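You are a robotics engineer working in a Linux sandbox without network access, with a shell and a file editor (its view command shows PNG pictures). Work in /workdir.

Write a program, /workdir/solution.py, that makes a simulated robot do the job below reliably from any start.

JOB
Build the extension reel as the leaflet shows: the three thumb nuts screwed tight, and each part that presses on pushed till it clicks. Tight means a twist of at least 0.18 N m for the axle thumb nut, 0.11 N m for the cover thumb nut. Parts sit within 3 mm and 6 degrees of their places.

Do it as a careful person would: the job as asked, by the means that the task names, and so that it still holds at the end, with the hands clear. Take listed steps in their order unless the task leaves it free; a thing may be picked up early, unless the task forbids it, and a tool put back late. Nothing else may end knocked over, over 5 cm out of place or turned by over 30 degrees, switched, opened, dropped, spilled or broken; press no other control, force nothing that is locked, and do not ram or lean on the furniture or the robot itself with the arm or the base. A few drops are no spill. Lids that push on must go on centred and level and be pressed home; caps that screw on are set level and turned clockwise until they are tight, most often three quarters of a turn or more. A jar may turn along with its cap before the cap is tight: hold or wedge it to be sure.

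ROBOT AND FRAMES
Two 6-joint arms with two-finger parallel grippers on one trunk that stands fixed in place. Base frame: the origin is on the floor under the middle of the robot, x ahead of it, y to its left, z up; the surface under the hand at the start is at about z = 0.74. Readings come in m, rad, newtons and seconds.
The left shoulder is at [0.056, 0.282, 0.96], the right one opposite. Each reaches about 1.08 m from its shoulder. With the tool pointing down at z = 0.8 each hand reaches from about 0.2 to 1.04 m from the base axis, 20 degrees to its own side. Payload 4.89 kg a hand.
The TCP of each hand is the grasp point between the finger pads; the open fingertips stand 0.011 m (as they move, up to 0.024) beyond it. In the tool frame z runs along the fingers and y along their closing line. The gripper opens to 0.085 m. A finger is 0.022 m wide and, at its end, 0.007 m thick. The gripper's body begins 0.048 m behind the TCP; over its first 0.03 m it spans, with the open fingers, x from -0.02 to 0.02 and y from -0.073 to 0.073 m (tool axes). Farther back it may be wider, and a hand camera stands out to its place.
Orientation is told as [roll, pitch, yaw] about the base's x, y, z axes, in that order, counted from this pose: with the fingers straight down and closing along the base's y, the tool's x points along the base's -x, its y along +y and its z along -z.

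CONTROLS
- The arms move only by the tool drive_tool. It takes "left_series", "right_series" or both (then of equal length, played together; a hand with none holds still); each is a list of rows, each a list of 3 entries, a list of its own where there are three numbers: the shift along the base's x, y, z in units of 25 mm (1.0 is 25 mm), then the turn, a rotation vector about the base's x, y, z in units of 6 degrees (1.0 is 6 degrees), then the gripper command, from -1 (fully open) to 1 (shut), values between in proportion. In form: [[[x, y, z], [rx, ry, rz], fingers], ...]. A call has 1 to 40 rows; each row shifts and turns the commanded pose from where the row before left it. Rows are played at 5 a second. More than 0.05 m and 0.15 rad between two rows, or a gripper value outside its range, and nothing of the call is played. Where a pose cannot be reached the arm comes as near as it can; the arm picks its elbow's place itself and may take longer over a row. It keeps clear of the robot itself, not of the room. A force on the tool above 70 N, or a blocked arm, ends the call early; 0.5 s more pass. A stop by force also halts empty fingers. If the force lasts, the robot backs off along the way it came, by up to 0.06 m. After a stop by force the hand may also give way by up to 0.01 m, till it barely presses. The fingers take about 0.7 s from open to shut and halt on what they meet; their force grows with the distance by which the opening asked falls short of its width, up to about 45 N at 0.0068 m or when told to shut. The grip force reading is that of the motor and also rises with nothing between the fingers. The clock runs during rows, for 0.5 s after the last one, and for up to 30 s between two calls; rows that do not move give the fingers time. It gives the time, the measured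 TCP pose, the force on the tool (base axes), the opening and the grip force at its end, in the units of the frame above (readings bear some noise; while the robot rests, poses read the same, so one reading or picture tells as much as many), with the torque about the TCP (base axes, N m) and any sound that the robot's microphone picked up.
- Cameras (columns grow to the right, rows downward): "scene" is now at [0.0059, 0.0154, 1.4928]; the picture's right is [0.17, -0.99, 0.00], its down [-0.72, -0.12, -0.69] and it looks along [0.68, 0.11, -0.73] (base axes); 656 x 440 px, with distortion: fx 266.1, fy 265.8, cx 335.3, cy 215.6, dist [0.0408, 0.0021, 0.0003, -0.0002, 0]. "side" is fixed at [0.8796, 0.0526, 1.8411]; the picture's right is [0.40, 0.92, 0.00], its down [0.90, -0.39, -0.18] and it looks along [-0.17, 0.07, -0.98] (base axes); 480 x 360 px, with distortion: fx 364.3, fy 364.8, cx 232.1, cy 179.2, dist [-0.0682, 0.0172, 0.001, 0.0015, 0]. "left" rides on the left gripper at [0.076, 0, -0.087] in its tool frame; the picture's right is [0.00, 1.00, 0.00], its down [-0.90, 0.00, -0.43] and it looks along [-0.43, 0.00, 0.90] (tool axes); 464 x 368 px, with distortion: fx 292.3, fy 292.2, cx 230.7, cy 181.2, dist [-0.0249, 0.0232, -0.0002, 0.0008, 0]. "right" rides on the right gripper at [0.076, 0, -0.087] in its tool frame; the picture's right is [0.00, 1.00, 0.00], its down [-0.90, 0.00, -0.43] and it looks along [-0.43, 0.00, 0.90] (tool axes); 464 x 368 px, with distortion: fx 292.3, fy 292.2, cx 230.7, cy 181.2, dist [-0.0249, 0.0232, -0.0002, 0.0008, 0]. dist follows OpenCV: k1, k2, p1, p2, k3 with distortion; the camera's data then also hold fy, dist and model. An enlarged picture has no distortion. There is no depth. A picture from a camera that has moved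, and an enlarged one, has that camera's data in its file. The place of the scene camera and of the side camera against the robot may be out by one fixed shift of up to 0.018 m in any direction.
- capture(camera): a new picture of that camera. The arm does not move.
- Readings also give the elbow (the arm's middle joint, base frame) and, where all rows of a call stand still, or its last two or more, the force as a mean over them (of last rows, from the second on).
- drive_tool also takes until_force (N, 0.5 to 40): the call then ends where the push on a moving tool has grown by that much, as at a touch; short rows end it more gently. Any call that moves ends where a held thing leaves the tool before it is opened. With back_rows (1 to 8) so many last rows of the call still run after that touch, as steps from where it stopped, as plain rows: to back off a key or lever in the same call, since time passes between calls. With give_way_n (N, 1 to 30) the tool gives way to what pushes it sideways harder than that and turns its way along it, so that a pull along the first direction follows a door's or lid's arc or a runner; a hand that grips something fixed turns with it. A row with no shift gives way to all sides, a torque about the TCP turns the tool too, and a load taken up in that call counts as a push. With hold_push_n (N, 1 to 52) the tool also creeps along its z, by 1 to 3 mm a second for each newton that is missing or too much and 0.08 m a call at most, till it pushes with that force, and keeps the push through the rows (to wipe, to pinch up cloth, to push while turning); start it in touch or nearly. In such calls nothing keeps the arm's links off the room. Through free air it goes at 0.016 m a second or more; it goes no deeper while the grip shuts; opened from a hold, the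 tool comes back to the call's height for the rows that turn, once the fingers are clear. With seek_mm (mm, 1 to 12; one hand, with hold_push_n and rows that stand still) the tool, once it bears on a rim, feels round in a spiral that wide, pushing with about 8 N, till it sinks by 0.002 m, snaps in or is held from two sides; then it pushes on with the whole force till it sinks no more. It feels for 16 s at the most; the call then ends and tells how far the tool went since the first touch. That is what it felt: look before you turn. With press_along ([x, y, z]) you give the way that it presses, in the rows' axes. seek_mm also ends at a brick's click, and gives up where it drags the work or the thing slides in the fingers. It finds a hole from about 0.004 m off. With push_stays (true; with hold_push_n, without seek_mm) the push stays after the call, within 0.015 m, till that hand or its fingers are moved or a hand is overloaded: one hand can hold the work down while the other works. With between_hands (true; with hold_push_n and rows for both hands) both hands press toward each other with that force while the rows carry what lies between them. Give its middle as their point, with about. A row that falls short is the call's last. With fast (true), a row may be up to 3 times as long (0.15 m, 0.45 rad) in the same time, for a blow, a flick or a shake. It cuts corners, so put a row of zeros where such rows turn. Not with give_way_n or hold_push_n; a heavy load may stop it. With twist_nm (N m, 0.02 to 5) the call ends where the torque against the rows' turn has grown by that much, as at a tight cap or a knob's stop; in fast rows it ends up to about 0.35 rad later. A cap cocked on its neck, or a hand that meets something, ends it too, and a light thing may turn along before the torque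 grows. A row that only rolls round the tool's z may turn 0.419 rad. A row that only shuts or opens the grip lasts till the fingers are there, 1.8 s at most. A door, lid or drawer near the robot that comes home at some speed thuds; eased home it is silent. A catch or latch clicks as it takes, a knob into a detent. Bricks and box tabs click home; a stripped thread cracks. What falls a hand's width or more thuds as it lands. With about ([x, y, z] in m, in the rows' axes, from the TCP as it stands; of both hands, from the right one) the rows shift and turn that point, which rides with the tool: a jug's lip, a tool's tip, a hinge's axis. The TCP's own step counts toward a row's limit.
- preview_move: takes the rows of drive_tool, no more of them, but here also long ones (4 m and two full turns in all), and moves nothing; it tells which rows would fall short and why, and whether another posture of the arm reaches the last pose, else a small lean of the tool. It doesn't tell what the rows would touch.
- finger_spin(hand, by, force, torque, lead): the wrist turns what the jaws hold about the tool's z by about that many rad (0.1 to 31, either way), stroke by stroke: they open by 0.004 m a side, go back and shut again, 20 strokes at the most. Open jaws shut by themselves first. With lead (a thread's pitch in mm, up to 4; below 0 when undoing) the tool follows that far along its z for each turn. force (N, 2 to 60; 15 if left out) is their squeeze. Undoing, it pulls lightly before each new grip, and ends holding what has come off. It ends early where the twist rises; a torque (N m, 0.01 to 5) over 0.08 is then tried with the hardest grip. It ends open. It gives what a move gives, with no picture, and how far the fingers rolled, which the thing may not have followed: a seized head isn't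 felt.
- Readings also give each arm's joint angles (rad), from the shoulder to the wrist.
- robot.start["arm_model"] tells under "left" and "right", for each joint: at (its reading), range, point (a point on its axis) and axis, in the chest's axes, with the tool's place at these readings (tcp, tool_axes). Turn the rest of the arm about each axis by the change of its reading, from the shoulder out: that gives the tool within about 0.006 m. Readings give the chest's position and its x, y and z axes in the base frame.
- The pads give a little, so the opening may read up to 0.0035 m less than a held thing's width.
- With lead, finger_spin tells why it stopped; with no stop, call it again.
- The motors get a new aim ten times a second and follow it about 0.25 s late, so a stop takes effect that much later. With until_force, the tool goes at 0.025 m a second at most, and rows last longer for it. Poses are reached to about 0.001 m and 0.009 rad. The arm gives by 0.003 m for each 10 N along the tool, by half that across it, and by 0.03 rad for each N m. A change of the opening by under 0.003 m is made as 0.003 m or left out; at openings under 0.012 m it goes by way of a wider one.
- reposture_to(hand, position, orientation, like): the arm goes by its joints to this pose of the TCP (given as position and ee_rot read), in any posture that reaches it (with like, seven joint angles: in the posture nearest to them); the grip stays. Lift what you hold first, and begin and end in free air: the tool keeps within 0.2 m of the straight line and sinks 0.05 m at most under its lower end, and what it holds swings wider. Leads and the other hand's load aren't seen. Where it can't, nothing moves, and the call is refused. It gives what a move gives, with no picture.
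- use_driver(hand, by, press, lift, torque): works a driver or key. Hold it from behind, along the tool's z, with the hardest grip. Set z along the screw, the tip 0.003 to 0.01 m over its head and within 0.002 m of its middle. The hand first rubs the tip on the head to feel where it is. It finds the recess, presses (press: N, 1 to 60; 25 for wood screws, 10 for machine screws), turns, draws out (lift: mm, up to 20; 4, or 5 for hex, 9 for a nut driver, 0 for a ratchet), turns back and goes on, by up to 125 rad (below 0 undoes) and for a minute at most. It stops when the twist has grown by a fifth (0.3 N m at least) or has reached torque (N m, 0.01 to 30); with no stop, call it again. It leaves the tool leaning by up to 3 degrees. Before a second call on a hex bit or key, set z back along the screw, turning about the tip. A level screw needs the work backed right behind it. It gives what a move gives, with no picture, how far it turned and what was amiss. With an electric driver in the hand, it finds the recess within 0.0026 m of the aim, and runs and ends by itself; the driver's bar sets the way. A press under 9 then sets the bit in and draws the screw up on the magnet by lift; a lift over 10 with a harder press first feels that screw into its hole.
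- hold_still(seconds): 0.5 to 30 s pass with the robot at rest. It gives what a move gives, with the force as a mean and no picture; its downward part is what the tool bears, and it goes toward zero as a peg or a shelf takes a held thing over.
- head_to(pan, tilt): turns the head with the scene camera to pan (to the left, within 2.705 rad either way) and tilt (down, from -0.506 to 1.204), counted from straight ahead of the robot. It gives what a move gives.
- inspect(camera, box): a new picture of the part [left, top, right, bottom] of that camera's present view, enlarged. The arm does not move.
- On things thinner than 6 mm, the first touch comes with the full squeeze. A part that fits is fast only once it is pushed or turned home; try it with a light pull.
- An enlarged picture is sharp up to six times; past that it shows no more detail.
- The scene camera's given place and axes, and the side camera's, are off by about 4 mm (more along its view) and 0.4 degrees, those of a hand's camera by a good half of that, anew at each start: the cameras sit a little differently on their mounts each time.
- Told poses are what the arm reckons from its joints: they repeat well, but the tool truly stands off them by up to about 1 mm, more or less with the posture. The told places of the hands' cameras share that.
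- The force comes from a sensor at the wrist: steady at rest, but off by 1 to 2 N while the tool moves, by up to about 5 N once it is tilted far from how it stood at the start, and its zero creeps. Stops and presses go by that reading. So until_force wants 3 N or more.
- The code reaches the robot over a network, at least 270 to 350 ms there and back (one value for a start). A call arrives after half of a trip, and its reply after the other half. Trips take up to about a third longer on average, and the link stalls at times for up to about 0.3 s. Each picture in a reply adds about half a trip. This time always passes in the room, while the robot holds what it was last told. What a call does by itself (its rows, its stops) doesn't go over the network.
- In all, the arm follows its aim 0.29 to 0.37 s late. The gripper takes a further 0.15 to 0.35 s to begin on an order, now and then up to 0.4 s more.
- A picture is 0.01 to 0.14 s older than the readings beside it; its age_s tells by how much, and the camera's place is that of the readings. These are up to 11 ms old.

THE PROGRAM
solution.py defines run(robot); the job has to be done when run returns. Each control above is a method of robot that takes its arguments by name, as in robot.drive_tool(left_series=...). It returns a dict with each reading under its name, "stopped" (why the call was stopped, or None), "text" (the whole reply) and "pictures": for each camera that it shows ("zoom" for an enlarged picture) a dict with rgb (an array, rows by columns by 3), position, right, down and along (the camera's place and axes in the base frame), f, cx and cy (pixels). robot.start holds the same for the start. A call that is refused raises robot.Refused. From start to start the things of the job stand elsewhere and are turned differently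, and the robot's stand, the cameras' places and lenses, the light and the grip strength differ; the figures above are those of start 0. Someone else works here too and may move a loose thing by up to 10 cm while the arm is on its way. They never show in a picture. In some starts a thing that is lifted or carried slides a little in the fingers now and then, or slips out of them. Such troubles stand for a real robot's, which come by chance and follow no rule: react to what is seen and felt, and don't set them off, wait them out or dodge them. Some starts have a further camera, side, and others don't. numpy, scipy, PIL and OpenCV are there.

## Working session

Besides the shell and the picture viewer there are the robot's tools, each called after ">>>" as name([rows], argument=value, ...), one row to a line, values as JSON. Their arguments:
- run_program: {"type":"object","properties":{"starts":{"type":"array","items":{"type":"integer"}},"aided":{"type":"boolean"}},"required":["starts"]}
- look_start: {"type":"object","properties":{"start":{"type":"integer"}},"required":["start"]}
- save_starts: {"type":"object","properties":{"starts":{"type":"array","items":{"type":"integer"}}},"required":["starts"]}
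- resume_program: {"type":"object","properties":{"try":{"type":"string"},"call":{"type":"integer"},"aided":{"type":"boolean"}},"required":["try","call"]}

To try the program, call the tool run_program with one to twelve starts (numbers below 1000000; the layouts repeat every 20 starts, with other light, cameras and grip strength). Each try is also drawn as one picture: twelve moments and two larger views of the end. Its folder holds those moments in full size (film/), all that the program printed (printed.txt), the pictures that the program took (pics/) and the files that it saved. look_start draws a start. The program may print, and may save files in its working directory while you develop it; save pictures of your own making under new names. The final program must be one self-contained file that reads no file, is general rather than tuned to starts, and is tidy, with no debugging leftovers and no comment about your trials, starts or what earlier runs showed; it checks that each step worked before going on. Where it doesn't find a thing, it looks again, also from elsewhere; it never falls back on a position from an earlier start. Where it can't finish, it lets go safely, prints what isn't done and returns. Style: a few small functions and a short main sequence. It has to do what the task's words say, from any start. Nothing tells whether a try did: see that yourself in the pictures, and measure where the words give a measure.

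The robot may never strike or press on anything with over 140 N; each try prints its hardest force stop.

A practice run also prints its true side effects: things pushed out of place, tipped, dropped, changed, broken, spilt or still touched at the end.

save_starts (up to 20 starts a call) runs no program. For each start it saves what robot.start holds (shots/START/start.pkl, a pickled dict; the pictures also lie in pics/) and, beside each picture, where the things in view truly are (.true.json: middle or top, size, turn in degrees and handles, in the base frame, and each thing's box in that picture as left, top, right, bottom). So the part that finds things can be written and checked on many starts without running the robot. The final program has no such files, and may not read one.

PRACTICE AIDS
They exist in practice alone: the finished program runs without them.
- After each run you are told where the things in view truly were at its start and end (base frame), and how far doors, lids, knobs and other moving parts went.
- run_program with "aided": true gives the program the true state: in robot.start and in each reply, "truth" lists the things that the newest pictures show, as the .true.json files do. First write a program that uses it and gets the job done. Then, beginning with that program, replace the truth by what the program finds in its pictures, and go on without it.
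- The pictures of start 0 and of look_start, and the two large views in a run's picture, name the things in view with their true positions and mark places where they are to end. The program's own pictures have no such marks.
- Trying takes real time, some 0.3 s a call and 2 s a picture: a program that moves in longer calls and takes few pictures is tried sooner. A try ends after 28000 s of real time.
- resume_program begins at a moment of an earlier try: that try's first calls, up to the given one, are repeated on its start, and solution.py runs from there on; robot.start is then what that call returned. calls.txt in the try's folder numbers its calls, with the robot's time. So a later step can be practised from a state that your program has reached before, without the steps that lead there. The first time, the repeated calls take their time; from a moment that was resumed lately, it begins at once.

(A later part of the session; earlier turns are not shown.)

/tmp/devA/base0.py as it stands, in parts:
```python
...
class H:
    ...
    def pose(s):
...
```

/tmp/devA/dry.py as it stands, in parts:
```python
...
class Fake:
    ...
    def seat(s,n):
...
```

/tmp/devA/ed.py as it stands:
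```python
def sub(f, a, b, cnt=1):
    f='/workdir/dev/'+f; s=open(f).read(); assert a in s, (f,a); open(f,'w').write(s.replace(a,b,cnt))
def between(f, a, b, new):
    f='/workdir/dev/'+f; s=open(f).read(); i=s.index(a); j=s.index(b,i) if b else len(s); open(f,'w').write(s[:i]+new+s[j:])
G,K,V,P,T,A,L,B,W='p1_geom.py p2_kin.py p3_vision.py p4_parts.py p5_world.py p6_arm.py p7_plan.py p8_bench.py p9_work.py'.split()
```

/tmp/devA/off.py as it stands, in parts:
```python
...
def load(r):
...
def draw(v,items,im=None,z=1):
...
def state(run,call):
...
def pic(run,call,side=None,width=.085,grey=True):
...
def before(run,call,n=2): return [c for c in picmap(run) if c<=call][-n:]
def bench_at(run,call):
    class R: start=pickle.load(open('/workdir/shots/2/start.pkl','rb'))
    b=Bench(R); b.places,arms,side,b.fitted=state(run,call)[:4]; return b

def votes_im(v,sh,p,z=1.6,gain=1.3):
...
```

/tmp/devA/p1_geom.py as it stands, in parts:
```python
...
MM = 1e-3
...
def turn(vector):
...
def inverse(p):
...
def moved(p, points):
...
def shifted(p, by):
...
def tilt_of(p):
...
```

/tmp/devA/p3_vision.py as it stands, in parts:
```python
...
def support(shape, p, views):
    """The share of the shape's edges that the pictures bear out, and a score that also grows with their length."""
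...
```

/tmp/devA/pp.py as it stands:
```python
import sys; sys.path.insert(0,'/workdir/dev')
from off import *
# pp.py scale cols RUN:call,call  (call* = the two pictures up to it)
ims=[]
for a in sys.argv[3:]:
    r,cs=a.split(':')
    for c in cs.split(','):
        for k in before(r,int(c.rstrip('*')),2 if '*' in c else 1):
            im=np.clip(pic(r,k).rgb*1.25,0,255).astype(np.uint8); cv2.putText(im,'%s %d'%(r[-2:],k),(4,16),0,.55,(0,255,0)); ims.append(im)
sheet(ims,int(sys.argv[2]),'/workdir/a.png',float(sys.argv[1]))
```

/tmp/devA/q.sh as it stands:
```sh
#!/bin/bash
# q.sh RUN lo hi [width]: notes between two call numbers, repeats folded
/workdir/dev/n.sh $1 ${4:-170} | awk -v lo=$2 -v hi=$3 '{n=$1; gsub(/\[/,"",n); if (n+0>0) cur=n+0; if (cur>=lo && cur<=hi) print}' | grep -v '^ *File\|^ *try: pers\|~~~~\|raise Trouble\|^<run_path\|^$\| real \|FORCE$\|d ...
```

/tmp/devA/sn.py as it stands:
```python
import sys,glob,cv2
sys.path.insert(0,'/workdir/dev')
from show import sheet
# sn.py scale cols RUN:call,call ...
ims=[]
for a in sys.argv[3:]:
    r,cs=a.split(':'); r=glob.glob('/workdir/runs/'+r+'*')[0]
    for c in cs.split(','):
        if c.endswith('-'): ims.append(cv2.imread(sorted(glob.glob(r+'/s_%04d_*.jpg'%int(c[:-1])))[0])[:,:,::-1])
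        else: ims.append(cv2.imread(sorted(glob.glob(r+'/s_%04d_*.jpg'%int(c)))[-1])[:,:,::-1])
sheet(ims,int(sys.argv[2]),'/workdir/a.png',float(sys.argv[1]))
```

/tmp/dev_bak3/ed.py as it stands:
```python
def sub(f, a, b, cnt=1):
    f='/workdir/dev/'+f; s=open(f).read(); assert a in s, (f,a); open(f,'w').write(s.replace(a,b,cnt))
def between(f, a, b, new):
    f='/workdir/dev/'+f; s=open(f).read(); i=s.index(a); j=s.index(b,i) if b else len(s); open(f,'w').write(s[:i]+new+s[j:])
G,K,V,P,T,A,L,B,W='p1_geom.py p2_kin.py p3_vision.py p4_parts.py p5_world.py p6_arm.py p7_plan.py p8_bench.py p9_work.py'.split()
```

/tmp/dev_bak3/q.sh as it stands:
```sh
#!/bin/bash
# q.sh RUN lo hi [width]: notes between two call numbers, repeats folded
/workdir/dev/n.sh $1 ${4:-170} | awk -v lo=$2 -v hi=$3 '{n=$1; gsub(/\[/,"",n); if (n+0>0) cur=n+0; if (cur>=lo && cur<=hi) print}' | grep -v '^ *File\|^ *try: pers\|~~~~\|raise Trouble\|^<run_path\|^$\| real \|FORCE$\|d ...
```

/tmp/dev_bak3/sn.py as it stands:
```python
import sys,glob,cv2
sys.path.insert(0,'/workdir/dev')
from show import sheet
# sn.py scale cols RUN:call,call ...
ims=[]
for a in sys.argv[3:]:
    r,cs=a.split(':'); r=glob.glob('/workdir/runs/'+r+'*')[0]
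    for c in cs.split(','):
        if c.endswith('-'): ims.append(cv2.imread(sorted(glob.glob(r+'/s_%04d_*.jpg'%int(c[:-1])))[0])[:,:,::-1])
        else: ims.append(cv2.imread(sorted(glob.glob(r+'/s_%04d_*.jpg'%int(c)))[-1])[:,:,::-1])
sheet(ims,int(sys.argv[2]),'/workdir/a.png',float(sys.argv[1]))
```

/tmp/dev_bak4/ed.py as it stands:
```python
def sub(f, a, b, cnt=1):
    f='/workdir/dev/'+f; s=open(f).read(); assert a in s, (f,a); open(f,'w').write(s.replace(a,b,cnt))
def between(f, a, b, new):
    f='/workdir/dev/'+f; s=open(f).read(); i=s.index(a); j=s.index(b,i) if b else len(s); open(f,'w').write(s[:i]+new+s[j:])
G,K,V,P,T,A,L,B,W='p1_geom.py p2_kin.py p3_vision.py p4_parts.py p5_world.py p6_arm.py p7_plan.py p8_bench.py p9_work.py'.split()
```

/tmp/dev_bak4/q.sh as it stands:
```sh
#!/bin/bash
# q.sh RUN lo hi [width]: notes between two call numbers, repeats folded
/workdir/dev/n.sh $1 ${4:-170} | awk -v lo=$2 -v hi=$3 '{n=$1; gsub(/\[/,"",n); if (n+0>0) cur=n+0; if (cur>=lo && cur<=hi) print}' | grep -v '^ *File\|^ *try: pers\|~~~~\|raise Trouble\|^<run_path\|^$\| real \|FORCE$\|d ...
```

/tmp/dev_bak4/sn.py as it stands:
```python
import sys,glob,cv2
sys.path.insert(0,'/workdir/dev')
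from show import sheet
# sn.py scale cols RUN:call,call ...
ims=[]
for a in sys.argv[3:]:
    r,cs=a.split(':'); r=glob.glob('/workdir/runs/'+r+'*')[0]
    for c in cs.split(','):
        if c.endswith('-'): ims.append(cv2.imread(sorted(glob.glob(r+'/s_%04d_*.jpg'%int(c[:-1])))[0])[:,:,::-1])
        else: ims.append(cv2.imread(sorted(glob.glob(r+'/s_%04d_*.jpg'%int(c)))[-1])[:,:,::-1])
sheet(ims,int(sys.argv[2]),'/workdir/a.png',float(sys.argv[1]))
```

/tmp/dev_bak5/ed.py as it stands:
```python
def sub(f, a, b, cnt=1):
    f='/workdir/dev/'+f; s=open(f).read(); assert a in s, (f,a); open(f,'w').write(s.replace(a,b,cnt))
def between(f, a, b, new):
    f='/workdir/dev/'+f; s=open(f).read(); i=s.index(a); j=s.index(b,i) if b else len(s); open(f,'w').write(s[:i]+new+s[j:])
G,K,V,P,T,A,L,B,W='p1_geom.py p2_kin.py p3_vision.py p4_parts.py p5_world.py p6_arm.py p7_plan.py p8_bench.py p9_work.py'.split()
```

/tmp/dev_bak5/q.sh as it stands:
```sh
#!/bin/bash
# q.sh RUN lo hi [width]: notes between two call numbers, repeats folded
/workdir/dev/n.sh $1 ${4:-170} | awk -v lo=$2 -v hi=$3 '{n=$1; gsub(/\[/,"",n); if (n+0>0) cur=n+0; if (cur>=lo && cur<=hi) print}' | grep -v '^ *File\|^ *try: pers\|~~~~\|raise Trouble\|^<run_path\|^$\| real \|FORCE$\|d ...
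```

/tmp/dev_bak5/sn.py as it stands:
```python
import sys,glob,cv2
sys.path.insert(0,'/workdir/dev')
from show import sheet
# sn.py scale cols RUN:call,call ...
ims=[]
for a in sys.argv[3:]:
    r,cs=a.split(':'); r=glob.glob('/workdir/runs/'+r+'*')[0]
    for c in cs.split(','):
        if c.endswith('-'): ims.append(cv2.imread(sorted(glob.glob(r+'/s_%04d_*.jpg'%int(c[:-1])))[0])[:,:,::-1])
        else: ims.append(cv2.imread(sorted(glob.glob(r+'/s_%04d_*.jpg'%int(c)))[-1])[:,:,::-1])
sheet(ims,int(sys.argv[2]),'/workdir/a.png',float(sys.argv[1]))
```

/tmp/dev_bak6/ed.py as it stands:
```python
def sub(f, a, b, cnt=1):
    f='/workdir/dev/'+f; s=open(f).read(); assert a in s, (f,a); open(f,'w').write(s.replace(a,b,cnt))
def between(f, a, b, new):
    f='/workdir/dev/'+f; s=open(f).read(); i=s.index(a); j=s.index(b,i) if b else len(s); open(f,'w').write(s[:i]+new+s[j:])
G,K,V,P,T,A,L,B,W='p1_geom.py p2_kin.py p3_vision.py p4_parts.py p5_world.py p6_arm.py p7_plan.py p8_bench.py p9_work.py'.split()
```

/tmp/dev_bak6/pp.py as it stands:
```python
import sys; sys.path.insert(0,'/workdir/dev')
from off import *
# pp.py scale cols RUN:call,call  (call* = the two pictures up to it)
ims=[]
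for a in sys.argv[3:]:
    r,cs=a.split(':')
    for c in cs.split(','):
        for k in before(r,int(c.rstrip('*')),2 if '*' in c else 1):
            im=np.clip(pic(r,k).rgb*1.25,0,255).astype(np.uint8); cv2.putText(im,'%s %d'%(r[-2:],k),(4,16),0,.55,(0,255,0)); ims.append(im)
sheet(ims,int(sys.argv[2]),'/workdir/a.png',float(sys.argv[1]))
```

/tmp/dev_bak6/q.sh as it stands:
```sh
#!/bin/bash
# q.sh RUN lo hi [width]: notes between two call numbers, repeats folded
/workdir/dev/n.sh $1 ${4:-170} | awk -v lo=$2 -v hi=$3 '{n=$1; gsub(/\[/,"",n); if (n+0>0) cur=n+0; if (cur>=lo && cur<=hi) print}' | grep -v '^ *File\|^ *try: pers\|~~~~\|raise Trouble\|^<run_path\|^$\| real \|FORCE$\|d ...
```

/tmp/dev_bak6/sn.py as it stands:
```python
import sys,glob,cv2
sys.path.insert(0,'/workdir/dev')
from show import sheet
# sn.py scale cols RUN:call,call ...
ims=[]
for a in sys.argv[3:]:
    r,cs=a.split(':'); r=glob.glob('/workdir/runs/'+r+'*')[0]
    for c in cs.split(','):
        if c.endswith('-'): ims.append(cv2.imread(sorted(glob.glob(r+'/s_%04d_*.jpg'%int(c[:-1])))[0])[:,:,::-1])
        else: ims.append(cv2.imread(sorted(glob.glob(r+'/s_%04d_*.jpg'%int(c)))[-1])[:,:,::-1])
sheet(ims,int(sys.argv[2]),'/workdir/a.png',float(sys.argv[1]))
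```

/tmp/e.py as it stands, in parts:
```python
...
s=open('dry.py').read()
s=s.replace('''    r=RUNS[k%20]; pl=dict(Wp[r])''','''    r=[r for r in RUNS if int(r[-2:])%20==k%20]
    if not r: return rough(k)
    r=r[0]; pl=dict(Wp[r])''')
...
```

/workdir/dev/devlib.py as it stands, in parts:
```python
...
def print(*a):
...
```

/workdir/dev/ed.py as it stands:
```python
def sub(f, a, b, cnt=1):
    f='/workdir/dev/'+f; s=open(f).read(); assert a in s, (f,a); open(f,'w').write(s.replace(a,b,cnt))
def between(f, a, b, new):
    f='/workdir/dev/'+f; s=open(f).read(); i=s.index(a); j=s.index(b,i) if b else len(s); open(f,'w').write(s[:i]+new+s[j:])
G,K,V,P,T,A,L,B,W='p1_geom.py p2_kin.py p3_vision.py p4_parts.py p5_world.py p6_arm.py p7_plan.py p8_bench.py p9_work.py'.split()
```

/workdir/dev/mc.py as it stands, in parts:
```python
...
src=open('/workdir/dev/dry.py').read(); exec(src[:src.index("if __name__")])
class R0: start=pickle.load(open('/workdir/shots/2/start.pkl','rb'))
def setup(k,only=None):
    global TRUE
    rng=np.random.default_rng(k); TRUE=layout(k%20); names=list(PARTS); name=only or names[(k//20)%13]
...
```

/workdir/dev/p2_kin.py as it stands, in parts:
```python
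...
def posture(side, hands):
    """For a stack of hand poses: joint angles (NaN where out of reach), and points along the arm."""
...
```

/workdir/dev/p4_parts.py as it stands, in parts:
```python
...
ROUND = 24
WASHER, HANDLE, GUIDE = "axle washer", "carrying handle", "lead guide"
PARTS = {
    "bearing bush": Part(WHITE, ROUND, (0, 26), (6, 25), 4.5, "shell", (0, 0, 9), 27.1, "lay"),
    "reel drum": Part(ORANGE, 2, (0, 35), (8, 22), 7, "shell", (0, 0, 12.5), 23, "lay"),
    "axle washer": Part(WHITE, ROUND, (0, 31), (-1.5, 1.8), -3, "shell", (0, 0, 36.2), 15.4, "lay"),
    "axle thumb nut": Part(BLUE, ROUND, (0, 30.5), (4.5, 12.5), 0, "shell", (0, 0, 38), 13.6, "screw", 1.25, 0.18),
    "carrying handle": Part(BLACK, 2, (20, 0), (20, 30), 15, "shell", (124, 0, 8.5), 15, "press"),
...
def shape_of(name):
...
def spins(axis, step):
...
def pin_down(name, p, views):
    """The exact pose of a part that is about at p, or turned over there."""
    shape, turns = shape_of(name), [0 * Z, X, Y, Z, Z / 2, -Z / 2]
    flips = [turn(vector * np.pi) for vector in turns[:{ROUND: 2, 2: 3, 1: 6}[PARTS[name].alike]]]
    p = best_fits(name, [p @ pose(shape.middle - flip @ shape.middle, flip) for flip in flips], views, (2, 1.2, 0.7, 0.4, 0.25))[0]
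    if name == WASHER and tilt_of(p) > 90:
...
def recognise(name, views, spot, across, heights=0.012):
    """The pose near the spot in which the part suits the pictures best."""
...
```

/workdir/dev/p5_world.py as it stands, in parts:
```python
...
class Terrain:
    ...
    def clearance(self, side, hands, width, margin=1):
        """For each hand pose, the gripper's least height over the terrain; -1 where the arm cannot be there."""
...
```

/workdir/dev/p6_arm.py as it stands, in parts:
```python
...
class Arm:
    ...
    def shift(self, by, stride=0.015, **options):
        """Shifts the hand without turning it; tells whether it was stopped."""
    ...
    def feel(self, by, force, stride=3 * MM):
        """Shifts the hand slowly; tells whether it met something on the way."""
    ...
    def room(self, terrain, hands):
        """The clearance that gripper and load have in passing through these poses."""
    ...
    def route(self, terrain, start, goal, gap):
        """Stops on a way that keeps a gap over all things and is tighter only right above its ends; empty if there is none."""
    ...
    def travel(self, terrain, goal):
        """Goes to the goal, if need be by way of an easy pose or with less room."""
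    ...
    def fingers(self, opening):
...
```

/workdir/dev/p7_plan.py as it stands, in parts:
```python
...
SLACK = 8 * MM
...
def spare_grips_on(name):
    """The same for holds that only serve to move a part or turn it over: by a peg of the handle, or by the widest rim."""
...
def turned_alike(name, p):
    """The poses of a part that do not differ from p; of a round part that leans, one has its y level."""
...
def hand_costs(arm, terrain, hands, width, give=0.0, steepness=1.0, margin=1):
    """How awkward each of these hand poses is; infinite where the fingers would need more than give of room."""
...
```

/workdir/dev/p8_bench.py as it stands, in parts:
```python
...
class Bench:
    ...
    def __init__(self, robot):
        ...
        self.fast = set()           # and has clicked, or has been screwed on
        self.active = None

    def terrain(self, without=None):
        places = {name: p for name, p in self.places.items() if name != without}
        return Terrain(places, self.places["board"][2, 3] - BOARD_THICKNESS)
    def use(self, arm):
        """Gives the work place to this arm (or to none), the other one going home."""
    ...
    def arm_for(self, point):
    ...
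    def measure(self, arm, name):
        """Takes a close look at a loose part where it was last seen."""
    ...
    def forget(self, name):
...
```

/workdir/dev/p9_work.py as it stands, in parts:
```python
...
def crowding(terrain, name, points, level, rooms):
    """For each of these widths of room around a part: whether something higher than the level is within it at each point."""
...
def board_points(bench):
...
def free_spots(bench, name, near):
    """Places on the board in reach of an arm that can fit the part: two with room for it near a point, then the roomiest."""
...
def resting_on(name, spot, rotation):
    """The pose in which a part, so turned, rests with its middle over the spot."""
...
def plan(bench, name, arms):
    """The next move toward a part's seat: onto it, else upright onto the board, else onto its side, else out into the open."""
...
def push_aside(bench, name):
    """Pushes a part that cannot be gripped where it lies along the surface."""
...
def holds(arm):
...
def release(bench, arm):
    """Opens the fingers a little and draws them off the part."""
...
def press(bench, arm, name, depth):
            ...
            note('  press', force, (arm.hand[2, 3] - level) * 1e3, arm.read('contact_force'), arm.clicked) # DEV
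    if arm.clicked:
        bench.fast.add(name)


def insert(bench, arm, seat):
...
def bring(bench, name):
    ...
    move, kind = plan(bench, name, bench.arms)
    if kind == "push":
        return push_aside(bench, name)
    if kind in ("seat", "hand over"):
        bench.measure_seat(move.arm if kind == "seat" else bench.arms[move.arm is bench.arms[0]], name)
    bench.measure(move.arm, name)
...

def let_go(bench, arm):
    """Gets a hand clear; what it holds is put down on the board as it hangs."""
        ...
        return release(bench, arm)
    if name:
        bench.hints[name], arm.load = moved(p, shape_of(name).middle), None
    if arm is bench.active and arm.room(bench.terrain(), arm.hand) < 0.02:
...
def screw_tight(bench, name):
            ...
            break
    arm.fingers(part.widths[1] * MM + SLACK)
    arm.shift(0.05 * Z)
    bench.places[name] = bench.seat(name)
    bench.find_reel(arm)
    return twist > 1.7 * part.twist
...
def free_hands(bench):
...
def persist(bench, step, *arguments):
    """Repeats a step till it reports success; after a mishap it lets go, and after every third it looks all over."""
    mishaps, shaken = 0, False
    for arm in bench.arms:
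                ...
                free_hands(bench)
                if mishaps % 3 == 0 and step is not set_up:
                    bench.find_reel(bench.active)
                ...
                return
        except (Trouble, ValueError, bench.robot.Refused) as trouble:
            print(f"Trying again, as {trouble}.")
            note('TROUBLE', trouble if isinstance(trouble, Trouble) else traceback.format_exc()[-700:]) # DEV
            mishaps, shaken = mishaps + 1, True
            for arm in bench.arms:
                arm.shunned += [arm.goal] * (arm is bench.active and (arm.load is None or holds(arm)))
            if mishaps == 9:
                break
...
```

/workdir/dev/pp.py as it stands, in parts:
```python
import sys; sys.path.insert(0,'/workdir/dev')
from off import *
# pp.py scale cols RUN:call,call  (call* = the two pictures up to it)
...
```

```bash
cd /workdir/dev; ./q.sh 029_start104 325 372 200; echo; ./q.sh 029_start113 275 310 200; echo; ./q.sh 029_start115 675 735 200; echo; grep -n -B8 -A3 "KEPT reset button in" ../runs/029_start109/notes.txt | cut -c1-200
```

```text
327 970s grip carrying handle 20.00 19.90 29.9 [ 0.1 -0.1 -0.2]
330 976s hold [-0.13 -0.33 -0.11] [ 0.28 0.23 -0.03] (0.65 166.38) 19.90
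330 976s handover 1.28 [[ 0. 0.71 -0.71]
 [-0. -0.01 0.04]] [[ 0.98 -0.2 -0. ]
 [-0.02 0.03 0.02]]
333 982s taker sees [-0.43 -1.04 -4.03] [-0.51 0.55 -0.51] (0.35 61.18)
335 988s grip carrying handle 20.00 19.90 29.4 [-1.1 0.5 2.1]
340 1001s SLID [(np.float64(0.26994537353515624), np.float64(-8.249641418457031)), (np.float64(0.25760445352328026), np.float64(3.4600845336914077))]
340 1001s hold [-1.26 0.26 -1.27] [-0.05 0.8 -1.11] (0.27 -8.25) 19.90
340 1001s TROUBLE the carrying handle does not sit in the fingers as it should
351 1028s follow shell [-1.01 -1.69 -1.07] -0.18 (0.83 988.57)
355 1038s measure carrying handle left [ 0.19 -0.16 3.63] tilt 0.00 (0.86 572.93)
355 1038s PLAN carrying handle left seat seat 0.46 lean 0.00 pick 0.00 tips [ 0. 0. 18.]
357 1043s pregrasp [ 0.17 -0.12 -0. ] (0.92 294.12)
360 1049s grip carrying handle 20.00 19.90 29.5 [ 0.5 -0.1 -0.2]
363 1056s hold [-0.1 -0.19 -0.06] [-0.07 0.09 0.24] (0.59 123.57) 19.90
366 1064s at [-0.25 -0.12 1.14] [ 0.8 0.3 -0.5]
367 1066s press 10 -0.20 [-1.5 0.6 9.7] False
368 1068s press 16 -0.10 [-3.5 1.8 15.2] False
 [369 drive_tool] | heard: snap
369 1070s press 22 -1.10 [-5.3 3.1 21.8] True
369 1070s at [-0.41 -0.21 0.04] [-5.3 3.1 21.8]
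371 1075s KEPT carrying handle in

275 818s grip carrying handle 20.00 19.90 38.7 [ 0.4 -0.6 -2. ]
278 828s SLID [(np.float64(0.5315823025173612), np.float64(159.72240295410157)), (np.float64(0.36191348540477264), np.float64(71.11116638183594))]
278 828s hold [-0.53 0.31 0.7 ] [-0.03 -0.11 0.08] (0.53 159.72) 19.90
278 828s handover 1.28 [[-0. -0.71 -0.71]
 [ 0. 0.01 0.04]] [[ 0.93 0.38 0. ]
 [-0.02 -0.03 0.03]]
281 835s taker sees [-0.26 0.69 -0.49] [-0.34 -0.14 -0.01] (0.50 147.92)
283 842s grip carrying handle 20.00 19.90 38.6 [0.5 1.2 0.7]
288 855s SLID [(np.float64(0.2898197302082241), np.float64(49.69753417968751)), (np.float64(0.18560849891981512), np.float64(-6.235890197753903))]
288 855s hold [-0.44 0.07 -0.29] [-0.03 0.42 0.13] (0.29 49.87) 19.90
288 855s TROUBLE the carrying handle does not sit in the fingers as it should
298 875s follow shell [ 0.17 0.02 -0.4 ] -0.02 (0.74 996.14)
302 885s measure carrying handle left [ 3.14 -0.21 0.95] tilt 0.00 (0.86 540.70)
302 885s PLAN carrying handle left seat seat 1.35 lean 11.25 pick 11.25 tips [-0. -1.5 18. ]
304 888s pregrasp [ 0.23 0.12 -0.01] (0.90 258.80)
307 894s grip carrying handle 20.00 19.90 38.6 [0. 0. 0.4]
310 902s hold [-0.17 -0.48 -0.11] [-0.43 0.17 0.79] (0.77 162.78) 19.90

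676 2102s KEPT thermal cutout in
682 2111s follow drum cover [ 0.55 0.52 -0.68] -0.47 (0.82 1268.44)
682 2111s fitted thermal cutout [-0.03 -0.08 0.11] tilt 0.19 (0.79 199.76) True
682 2111s standing thermal cutout [-0.03 -0.08 0.11] [ 0.05 0.05 -0.35]
682 2111s KEPT fitting the thermal cutout
686 2121s measure reset button right [ -0.05 -11.99 0.36] tilt 90.23 (0.85 404.80)
686 2121s PLAN reset button right lay stand 8.30 lean 45.00 pick 45.23 tips [-3. 0. 1.5]
690 2128s measure reset button right [-0. 0.07 -0.38] tilt 90.23 (0.86 403.52)
690 2128s PLAN reset button right stand stand 8.36 lean 45.00 pick 45.23 tips [-3. 0. 1.5]
692 2134s pregrasp [-0.27 0.53 0. ] (0.85 179.70)
695 2141s grip reset button 14.00 13.50 32.4 [0.6 0.2 1.2]
698 2149s hold [-0.26 -0.21 -0.19] [-0.07 -0.18 0.07] (0.68 112.89) 13.50
700 2153s set down [ 0.65 -0. 6.42]
700 2153s TROUBLE something is in the way of the reset button
709 2176s follow thermal cutout [ 0.13 -0.25 0.46] 0.29 (0.81 264.24)
713 2187s measure reset button right [ 0.77 0.4 -6.54] tilt 0.00 (0.91 368.30)
713 2187s PLAN reset button right seat seat 1.61 lean 0.00 pick 0.00 tips [0. 0. 3.]
715 2192s pregrasp [ 0.25 -0.14 -0. ] (0.91 230.90)
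718 2198s grip reset button 14.00 13.50 29.2 [ 0.3 -0.5 1.7]
721 2206s hold [-0.16 0.08 -0.1 ] [-0.01 -0.16 -0.01] (0.73 91.54) 13.50
723 2210s at [-0.49 0.06 5.4 ] [ 0.4 -0.7 1.5]
 [724 drive_tool] | the right tool went since the first touch: [0.0, 0.0002, -0.0007] | heard: snap | stopped in row 3 (right hand): it sank and bears again, or is held from two sides; the commande
724 2212s at [-0.23 0.22 -0.4 ] [-0.4 -0.3 2.9]
726 2217s KEPT reset button in
732 2226s follow thermal cutout [ 0.14 0.24 -0.18] 0.59 (0.81 179.47)
732 2226s fitted reset button [-0.09 -0.07 0.24] tilt 1.06 (0.89 390.70) True
732 2226s standing reset button [-0.09 -0.07 0.24] [-0.81 0.92 -0.53]
732 2226s KEPT fitting the reset button

280-575 1804s follow thermal cutout [-0.22  0.01  0.08] 0.05 (0.80 287.11)
281-579 1813s measure reset button right [0.01 0.28 0.59] tilt 0.00 (0.88 365.27)
282-579 1813s PLAN reset button right seat seat 1.31 lean 0.00 pick 0.00 tips [0.  0.  1.5]
283-581 1819s pregrasp [-0.02 -0.15 -0.01] (0.85 211.76)
284-584 1825s grip reset button 14.00 13.60 28.7 [ 0.8 -1.4  1. ]
285-587 1832s hold [0.25 0.04 0.19] [-0.11  0.01 -0.03] (0.66 77.82) 13.60
286-   [591 drive_tool] right joints allow a turn about the tool's z of: [2.967, -3.142] | heard: snap | stopped in row 8 (right hand): the force on the tool changed by as much as was asked; the comma
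287-591 1840s   at [ 0.3  -0.46  0.84] [ 0.6 -2.1  0.8]
288:593 1843s KEPT reset button in
289-599 1852s follow thermal cutout [ 0.57  0.25 -0.09] -0.96 (0.80 181.60)
290-599 1852s fitted reset button [-0.07 -0.2  -0.61] tilt 1.56 (0.86 380.84) True
291-599 1852s standing reset button [-0.07 -0.2   0.24] [-1.26  0.95 -0.34]
```

```bash
cd /workdir/dev; python3 sn.py 0.8 4 029_start104:330,333,340 029_start113:281,288 029_start106:429,431 029_start116:322
```

```text
(no output)
```

View /workdir/a.png

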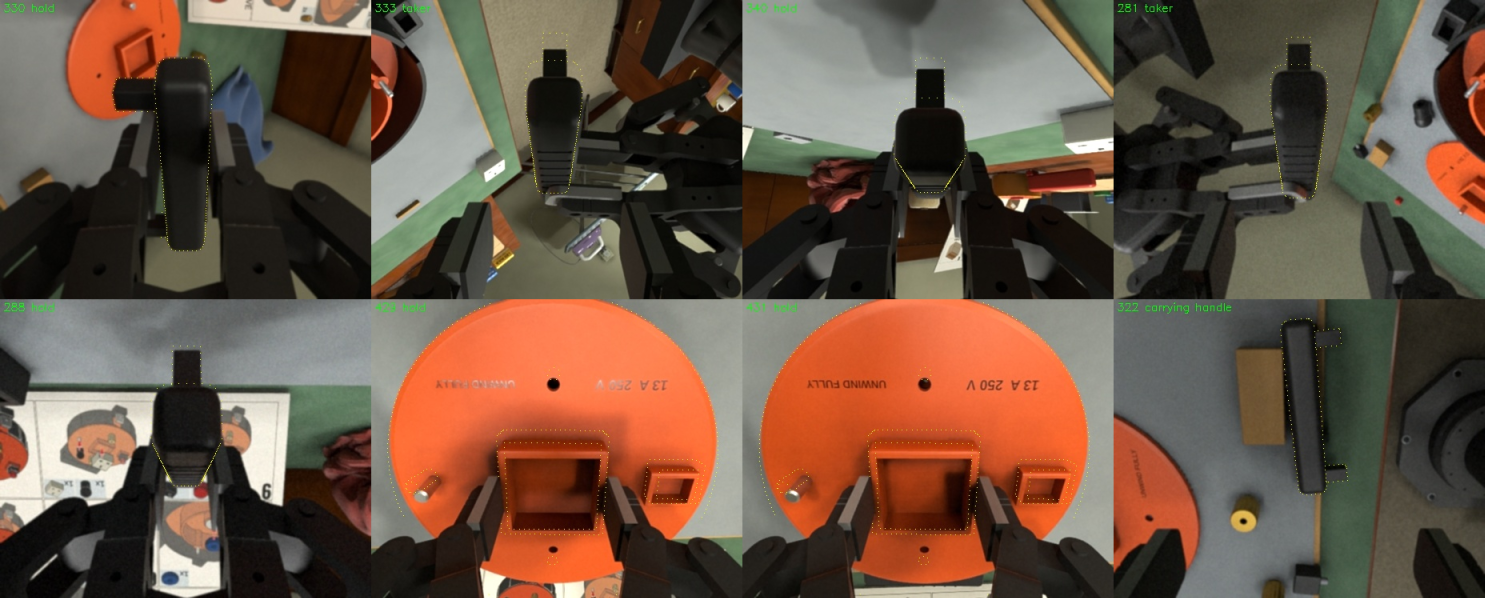

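```bash
cd /workdir/dev; grep -E "^(43[6-9]|44[0-9]) " ../runs/029_start106/calls.txt | tr '\n' ' '; grep -n -A4 "^437 1156s TROUBLE" ../runs/029_start106/notes.txt | cut -c1-250; python3 pp.py 0.8 4 029_start106:449*,453*; cat > t21.py <<'E'
from off import *
S=pickle.load(open('/workdir/runs/029_start106/snaps.pkl','rb'))
print([(s[0],s[3][:3,3]) for s in S if 'cover' in s[1] and s[0]<480])
b=bench_at('029_start116',288)
p=b.places[HANDLE]; print(p, inverse(b.places['board'])@p, tilt_of(p))
for k,q in b.places.items(): print(k,moved(inverse(b.places['board']),q[:3,3])*1e3)
T=b.terrain(HANDLE)
for width,grips,costs in spare_grips_on(HANDLE):
    hands=(turned_alike(HANDLE,p)@grips[:,None]).reshape(-1,4,4)
    ok=hands[:,2,2]<-.3; hands=hands[ok]
    for arm in b.arms:
        c=T.clearance(arm.side,hands,width+SLACK); print(arm.side,len(hands),np.sort(c)[-8:]*1e3, np.sort(hand_costs(arm,T,hands,width))[:5])
print(plan(b,HANDLE,b.arms))
E
OMP_NUM_THREADS=1 python3 t21.py
```

```text
436 1152.8 s drive_tool 437 1155.8 s drive_tool 438 1157.5 s drive_tool 439 1160.6 s drive_tool 440 1165.1 s drive_tool 441 1167.5 s drive_tool 442 1169.5 s drive_tool 443 1173.2 s drive_tool 444 1177.2 s drive_tool 445 1177.5 s inspect 446 1177.9 s inspect 447 1184.0 s drive_tool 448 1184.3 s inspect 449 1184.7 s inspect 219:437 1156s TROUBLE the drum cover does not go into its place
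220-438 1158s TIGHT WAY
221-438 1158s TIGHT WAY
222-   [440 drive_tool] right joints allow a turn about the tool's z of: [2.618, -3.491] | stopped in row 18 (right hand): the force on the tool changed by as much as was asked; the commanded pose now lies on the row's line, as far along as the tool 
223-449 1184s follow reel drum [ 0.76 -2.68 -0.06] -0.08 (0.84 55.91)
[(69, array([ 0.84, -0.19,  0.75])), (111, array([ 0.99, -0.24,  0.74])), (115, array([ 0.65, -0.29,  0.75])), (421, array([ 0.84, -0.19,  0.75])), (453, array([0.77, 0.03, 0.82])), (472, array([0.79, 0.03, 0.81])), (472, array([0.79, 0.03, 0.81])), (477, array([ 0.99, -0.24,  0.74]))]
[[-1.    0.08 -0.    0.51]
 [-0.08 -1.    0.   -0.28]
 [-0.    0.    1.    0.74]
 [ 0.    0.    0.    1.  ]] [[-1.    0.08  0.   -0.14]
 [-0.08 -1.   -0.   -0.31]
 [ 0.   -0.    1.   -0.01]
 [ 0.    0.    0.    1.  ]] 3.586865567448265e-05
shell [-6.19 -0.46  0.24]
board [0. 0. 0.]
leaflet [184.98  61.31 -10.1 ]
drum cover [  40.83 -225.06   -0.33]
carrying handle [-136.95 -307.8   -12.55]
socket module [-111.55  143.53    0.01]
crank grip [ 141.66 -453.37   -3.48]
thermal cutout [-127.39 -166.49    7.97]
cover thumb nut 1 [-109.36 -150.17   -0.22]
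cover thumb nut 2 [ -92.4  -234.2    -0.04]
reset button [ 205.3  -277.89  -12.48]
lead guide [-46.85 397.63   6.04]
bearing bush [-6.36 -0.53  9.42]
reel drum [-5.74 -0.63 12.84]
axle washer [-5.97 -0.48 36.48]
axle thumb nut [-6.34 -0.37 38.4 ]
left 0 [] []
right 0 [] []
(None, 'push')
```

View /workdir/a.png

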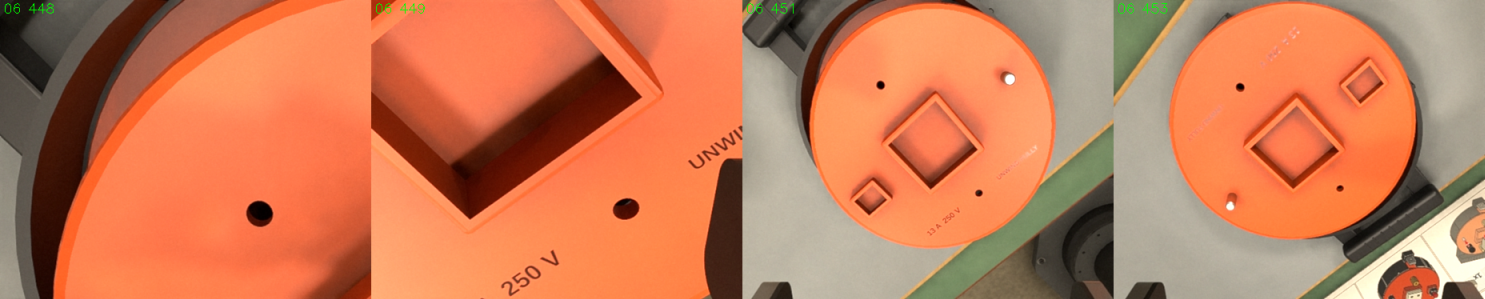

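```bash
cd /workdir/dev; grep -n "identify carrying handle" ../runs/029_start116/notes.txt | cut -c1-200; cat > t21.py <<'E'
from off import *
run='029_start106'
S=pickle.load(open('/workdir/runs/'+run+'/snaps.pkl','rb'))
b=bench_at(run,421); name='drum cover'; b.forget(name)
p=[s[3] for s in S if s[0]==431][0]; v=pic(run,431,'right'); arm=b.arms[1]
arm.load=name; arm.held=inverse(v.hand)@p; arm.opening=.046
h=shifted(v.hand,[0,0,.013]); Arm.hand=property(lambda s:h); Arm.width=property(lambda s:.0548)
T=b.terrain(); p=h@arm.held
print(h,arm.room(T,h))
for spot in free_spots(b,name,p[:3,3]):
    g=shifted(resting_on(name,spot,p[:3,:3]),.05*Z)@inverse(arm.held)
    print(spot,arm.room(T,g),posture('right',g)[0],len(arm.route(T,h,g,.025)),len(arm.route(T,h,g,.006)))
E
OMP_NUM_THREADS=1 python3 t21.py
```

```text
17:79 166s identify carrying handle [ 0.52 -0.33  0.76] tilt 0.00 (0.60 226.98) True 12.24
137:322 902s identify carrying handle [ 0.51 -0.26  0.76] tilt 88.19 (0.58 303.58) True 9.92
[[-0.98  0.04 -0.19  0.8 ]
 [ 0.04  1.    0.01  0.03]
 [ 0.19 -0.   -0.98  0.89]
 [ 0.    0.    0.    1.  ]] [-1.]
[0.8  0.25 0.75] [-1.] [[nan nan nan nan nan nan]] 0 0
[0.7  0.25 0.75] [-1.] [[nan nan nan nan nan nan]] 0 0
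[0.68 0.25 0.75] [-1.] [[nan nan nan nan nan nan]] 0 0
```

```bash
cd /workdir/dev; python3 - <<'E'
from ed import *
between(W,'def let_go(','    if name:\n','''def put_aside(bench, arm):
    """Puts what a hand holds down on the board as it hangs; where no free spot can be reached, right below."""
    name, p, terrain, points = arm.load, arm.hand @ arm.held, bench.terrain(), board_points(bench)
    roomy = points[~crowding(terrain, name, points, points[0, 2], [0.01])[0]]
    spots = [*free_spots(bench, name, p[:3, 3]), *sorted(roomy, key=lambda point: np.linalg.norm(point - p[:3, 3]))]
    targets = np.array([resting_on(name, spot, spin @ p[:3, :3]) for spot in spots[:60] for spin in spins(Z, 90)])
    hands = (targets + pose(0.05 * Z) - pose()) @ inverse(arm.held)
    if arm.room(terrain, arm.hand) < 0.02:
        arm.shift(0.04 * Z)
    for hand in hands[arm.room(terrain, hands) > 0.04][:3]:
        with contextlib.suppress(Trouble):
            arm.travel(terrain, hand)
            break
    arm.feel((targets[0, 2, 3] - 0.015 - (arm.hand @ arm.held)[2, 3]) * Z, 4)
    release(bench, arm)


def let_go(bench, arm):
    """Gets a hand empty and clear."""
    name, p = arm.load, arm.hand @ arm.held
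    if holds(arm):
        bench.use(arm)
        return put_aside(bench, arm)
''')
sub(P,'''    shape, turns = shape_of(name), [0 * Z, X, Y, Z, Z / 2, -Z / 2]
    flips = [turn(vector * np.pi) for vector in turns[:{ROUND: 2, 2: 3, 1: 6}[PARTS[name].alike]]]
''','''    shape, turns = shape_of(name), {ROUND: [], 2: [Y, Y / 2, -Y / 2], 1: [Y, Z, Z / 2, -Z / 2]}[PARTS[name].alike]
    flips = [turn(vector * np.pi) for vector in (0 * Z, X, *turns)]
''')
sub(W,'''    if kind == "push":
        return push_aside(bench, name)
''','''    if kind == "push":
        bench.measure(bench.arm_for(bench.places[name][:3, 3]), name)
        return plan(bench, name, bench.arms)[0] or push_aside(bench, name)
''')
E
cat >> t21.py <<'E'
def mv(s,*g): print('move',g[-1][:3,3],len(g)); s.now=g[-1]; Arm.hand=property(lambda s:s.now)
Arm.move=mv; Arm.shift=lambda s,by,*a,**k:print('shift',by); Arm.fingers=lambda *a:0
t=time.time(); put_aside(b,arm); print(time.time()-t)
run='029_start116'
views=[pic(run,c,'right') for c in before(run,79)]
spot=np.array([.52,-.33,.78]); sh=shape_of(HANDLE)
p=recognise(HANDLE,views,spot,0.01+0.4*sh.radius,0.015); print(p,tilt_of(p),support(sh,p,views))
q=state(run,288)[0][HANDLE]; print(support(sh,q,views)); p2=pin_down(HANDLE,q,views); print(p2,support(sh,p2,views))
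put([draw(v,[(sh,x)]) for x in (q,p2) for v in views],2)
E
OMP_NUM_THREADS=1 python3 t21.py
```

```text
[[-0.98  0.04 -0.19  0.8 ]
 [ 0.04  1.    0.01  0.03]
 [ 0.19 -0.   -0.98  0.89]
 [ 0.    0.    0.    1.  ]] [-1.]
[0.8  0.25 0.75] [-1.] [[nan nan nan nan nan nan]] 0 0
[0.7  0.25 0.75] [-1.] [[nan nan nan nan nan nan]] 0 0
[0.68 0.25 0.75] [-1.] [[nan nan nan nan nan nan]] 0 0
shift [0.   0.   0.04]
move [0.75 0.03 0.91] 1
move [0.7  0.24 0.83] 3
shift [-0.   -0.   -0.06]
shift [ 0.   -0.    0.05]
1.9147183895111084
[[-0.01  0.09  1.    0.49]
 [ 0.03 -1.    0.09 -0.28]
 [ 1.    0.03  0.    0.76]
 [ 0.    0.    0.    1.  ]] 89.79639092446644 (np.float64(0.5653040290162002), np.float64(243.41861267089843))
(np.float64(0.600439703501415), np.float64(228.53728637695315))
[[ 0.01  0.09  1.    0.49]
 [ 0.03 -1.    0.09 -0.28]
 [ 1.    0.03 -0.01  0.77]
 [ 0.    0.    0.    1.  ]] (np.float64(0.5587848264779618), np.float64(236.91365661621094))
```

View /workdir/a.png

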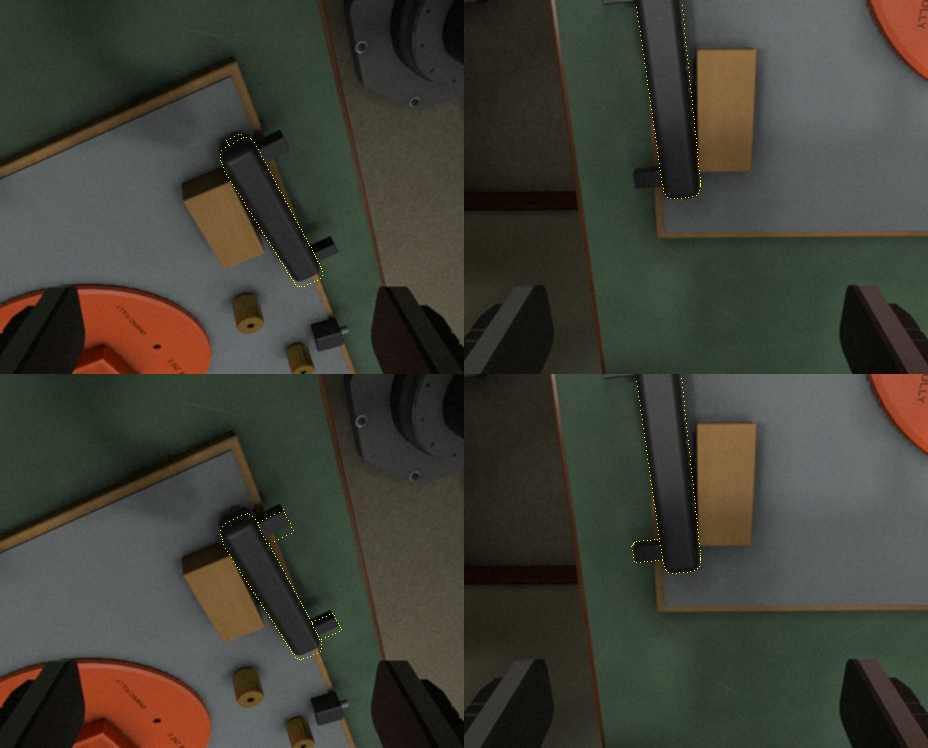

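```bash
cd /workdir/dev; python3 - <<'E'
from ed import *
sub(W,'''        return plan(bench, name, bench.arms)[0] or push_aside(bench, name)
''','''        if plan(bench, name, bench.arms)[1] == "push":
            push_aside(bench, name)
        return
''')
sub(B,'''        self.active = None

''','''        self.active = None
        self.mishaps = Trouble, robot.Refused, ValueError, LookupError, cv2.error

''')
sub(W,'''    mishaps, shaken = 0, False''','''    count, shaken = 0, False''')
sub(W,'''if mishaps % 3 == 0''','''if count % 3 == 0''')
sub(W,'''except (Trouble, ValueError, bench.robot.Refused) as trouble:''','''except bench.mishaps as trouble:''')
sub(W,'''mishaps, shaken = mishaps + 1, True''','''count, shaken = count + 1, True''')
sub(W,'''if mishaps == 9:''','''if count == 9:''')
sub(W,'''    with contextlib.suppress(Trouble):
        free_hands(bench)
        bench.use(None)
''','''    else:
        print("The reel is built.")
    with contextlib.suppress(*bench.mishaps):
        free_hands(bench)
        bench.use(None)
''')
sub(W,'''    arm.fingers(part.widths[1] * MM + SLACK)
    arm.shift(0.05 * Z)
    bench.places[name] = bench.seat(name)
''','''    print(f"The {name} took a twist of {twist:.2f} N m.")
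    arm.fingers(part.widths[1] * MM + SLACK)
    arm.shift(0.05 * Z)
    bench.places[name] = bench.seat(name)
''')
sub(W,'''    if arm.clicked:
        bench.fast.add(name)
''','''    if arm.clicked:
        print(f"The {name} clicked home.")
        bench.fast.add(name)
''')
sub('off.py',"class R: start=","class R:\n        Refused=KeyError\n        start=")
sub('mc.py',"class R0: start=","class R0:\n    Refused=KeyError\n    start=")
E
python3 - <<'E'
import json,glob
z=set()
for f in glob.glob('/workdir/shots/*/pics/*.true.json'):
    for t in json.load(open(f))['things']:
        if 'board' in t['name'] or 'shell' in t['name']: z.add((t['name'],round(t['centre'][2],3),t.get('yaw')))
print(z)
E
export OMP_NUM_THREADS=1; time python3 dry.py slip 20 34 2>&1 | cut -c1-330
```

```text
{('reel parts board', 0.755, -90.0), ('reel shell', 0.778, -90.0)}
20: 1306 calls 38 plans 107s TROUBLE the fingers met something on their way to the drum cover
21: 1053 calls 28 plans 63s 
22: 615 calls 7 plans 52s BAD slip reel drum [0.006, 0.048, 0.053] 0 | BAD slip axle washer [0.031, 0.303, 0.0] 0 | TROUBLE the axle washer can be neither gripped nor pushed where it lies | FAILED all attempts at this step came to nothing
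23: 411 calls 7 plans 22s BAD hit right 0 -1.0 -1.0 [0.415, -0.689, 1.028] | BAD hit right 0 -1.0 -1.0 [0.456, -0.687, 1.028] | BAD hit right 0 -1.0 -1.0 [0.475, -0.723, 1.028] | BAD hit right 0 -1.0 -1.0 [0.465, -0.765, 1.028] | TROUBLE the left arm cannot look at [ 0.61 -0.5   0.76] | FAILED all attempts at this step came to n
24: 1031 calls 31 plans 70s 
25: 405 calls 9 plans 32s BAD slip bearing bush [0.023, -0.026, 0.028] 90 | TROUBLE the fingers met something on their way to the bearing bush | FAILED all attempts at this step came to nothing
26: 1104 calls 34 plans 74s 
27: 716 calls 18 plans 29s BAD hit right 0 -1.0 -1.0 [0.659, -0.47, 1.028] | BAD hit right 0 -1.0 -1.0 [0.668, -0.511, 1.027] | BAD hit right 0 -1.0 -1.0 [0.659, -0.553, 1.027] | BAD hit right 0 -1.0 -1.0 [0.557, -0.414, 0.983] | BAD hit right 0 -1.0 -1.0 [0.57, -0.42, 0.977] | FAILED all attempts at this step came to nothing
28: 751 calls 12 plans 60s BAD slip axle thumb nut [-0.115, 0.366, 0.014] 180 | BAD slip axle thumb nut [-0.1, 0.325, 0.015] 90 | BAD slip axle thumb nut [-0.074, 0.266, 0.015] 90 | BAD slip axle thumb nut [-0.092, 0.369, 0.0] 0 | BAD slip carrying handle [-0.057, -0.076, 0.01] 90 | FAILED all attempts at this step came to nothi
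29: 1573 calls 48 plans 104s 
30: 1544 calls 54 plans 108s BAD slip reset button [0.06, 0.252, 0.007] 90 | BAD slip reset button [0.028, 0.244, 0.007] 90 | BAD slip reset button [0.097, 0.157, 0.012] 180 | BAD slip reset button [-0.001, 0.199, 0.012] 180 | BAD slip reset button [-0.017, 0.213, 0.007] 90 | FAILED all attempts at this step came to nothing
31: 432 calls 5 plans 30s BAD slip reel drum [0.013, 0.053, 0.053] 0 | BAD slip axle thumb nut [-0.039, 0.022, 0.03] 90 | TROUBLE the axle thumb nut can be neither gripped nor pushed where it lies | FAILED all attempts at this step came to nothing
32: 935 calls 25 plans 58s 
33: 978 calls 30 plans 71s 
real	7m32.229s
user	13m48.100s
sys	0m7.854s
```

```bash
cd /workdir/dev; python3 - <<'E'
import pickle
for k in (23,27):
    a,b,L=pickle.load(open('/tmp/dry_%d.pkl'%k,'rb'))
    i=next(i for i,l in enumerate(L) if 'BAD hit' in l or 'unreach' in l)
    print(k); print('\n'.join(l[:170] for l in L[max(0,i-5):i+22]))
E
```

```text
23
PLAN axle thumb nut left seat seat
TROUBLE the left arm cannot look at [ 0.52 -0.54  0.75]
TROUBLE the left arm cannot look at [ 0.52 -0.54  0.75]
TROUBLE the left arm cannot look at [ 0.52 -0.54  0.75]
DETOUR
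BAD hit right 0 -1.0 -1.0 [0.415, -0.689, 1.028]
BAD hit right 0 -1.0 -1.0 [0.456, -0.687, 1.028]
BAD hit right 0 -1.0 -1.0 [0.475, -0.723, 1.028]
BAD hit right 0 -1.0 -1.0 [0.465, -0.765, 1.028]
TROUBLE the left arm cannot look at [ 0.61 -0.5   0.76]
TROUBLE the left arm cannot look at [ 0.52 -0.54  0.75]
TROUBLE the left arm cannot look at [ 0.52 -0.54  0.75]
DETOUR
DETOUR
BAD hit right 0 -1.0 -1.0 [0.415, -0.689, 1.028]
BAD hit right 0 -1.0 -1.0 [0.456, -0.687, 1.028]
BAD hit right 0 -1.0 -1.0 [0.475, -0.723, 1.028]
BAD hit right 0 -1.0 -1.0 [0.465, -0.765, 1.028]
TROUBLE the left arm cannot look at [ 0.61 -0.5   0.76]
TROUBLE the left arm cannot look at [ 0.52 -0.54  0.75]
TROUBLE the left arm cannot look at [ 0.52 -0.54  0.75]
FAILED all attempts at this step came to nothing
27
TROUBLE the left arm was left the tool
TROUBLE the axle washer can be neither gripped nor pushed where it lies
PLAN axle washer left seat seat
BAD slip axle washer [0.038, 0.108, -0.0] 0
TROUBLE the left arm was left the tool
BAD hit right 0 -1.0 -1.0 [0.553, -0.423, 1.036]
BAD hit right 0 -1.0 -1.0 [0.591, -0.43, 1.035]
BAD hit right 0 -1.0 -1.0 [0.606, -0.471, 1.033]
BAD hit right 0 -1.0 -1.0 [0.608, -0.513, 1.032]
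PLAN axle washer left seat seat
PLAN axle thumb nut left seat seat
TROUBLE the fingers met something on their way to the axle thumb nut
PLAN axle thumb nut left seat seat
TROUBLE the fingers met something on their way to the axle thumb nut
PLAN axle thumb nut left seat seat
PLAN carrying handle right hand over hand over
BAD slip carrying handle [-0.17, -0.078, 0.023] 180
TROUBLE the right arm was left the tool
PLAN carrying handle right lay lay
BAD hit right carrying handle -0.999 -1.0 [0.694, -0.332, 0.869]
BAD hit right carrying handle -0.999 -1.0 [0.706, -0.357, 0.864]
BAD hit right carrying handle -0.999 -1.0 [0.717, -0.381, 0.856]
TROUBLE something is in the way of the carrying handle
BAD hit right carrying handle -0.999 -1.0 [0.718, -0.406, 0.854]
BAD hit right 0 -1.0 -1.0 [0.667, -0.406, 0.914]
BAD hit right 0 -1.0 -1.0 [0.668, -0.406, 0.914]
PLAN carrying handle right hand over hand over
```

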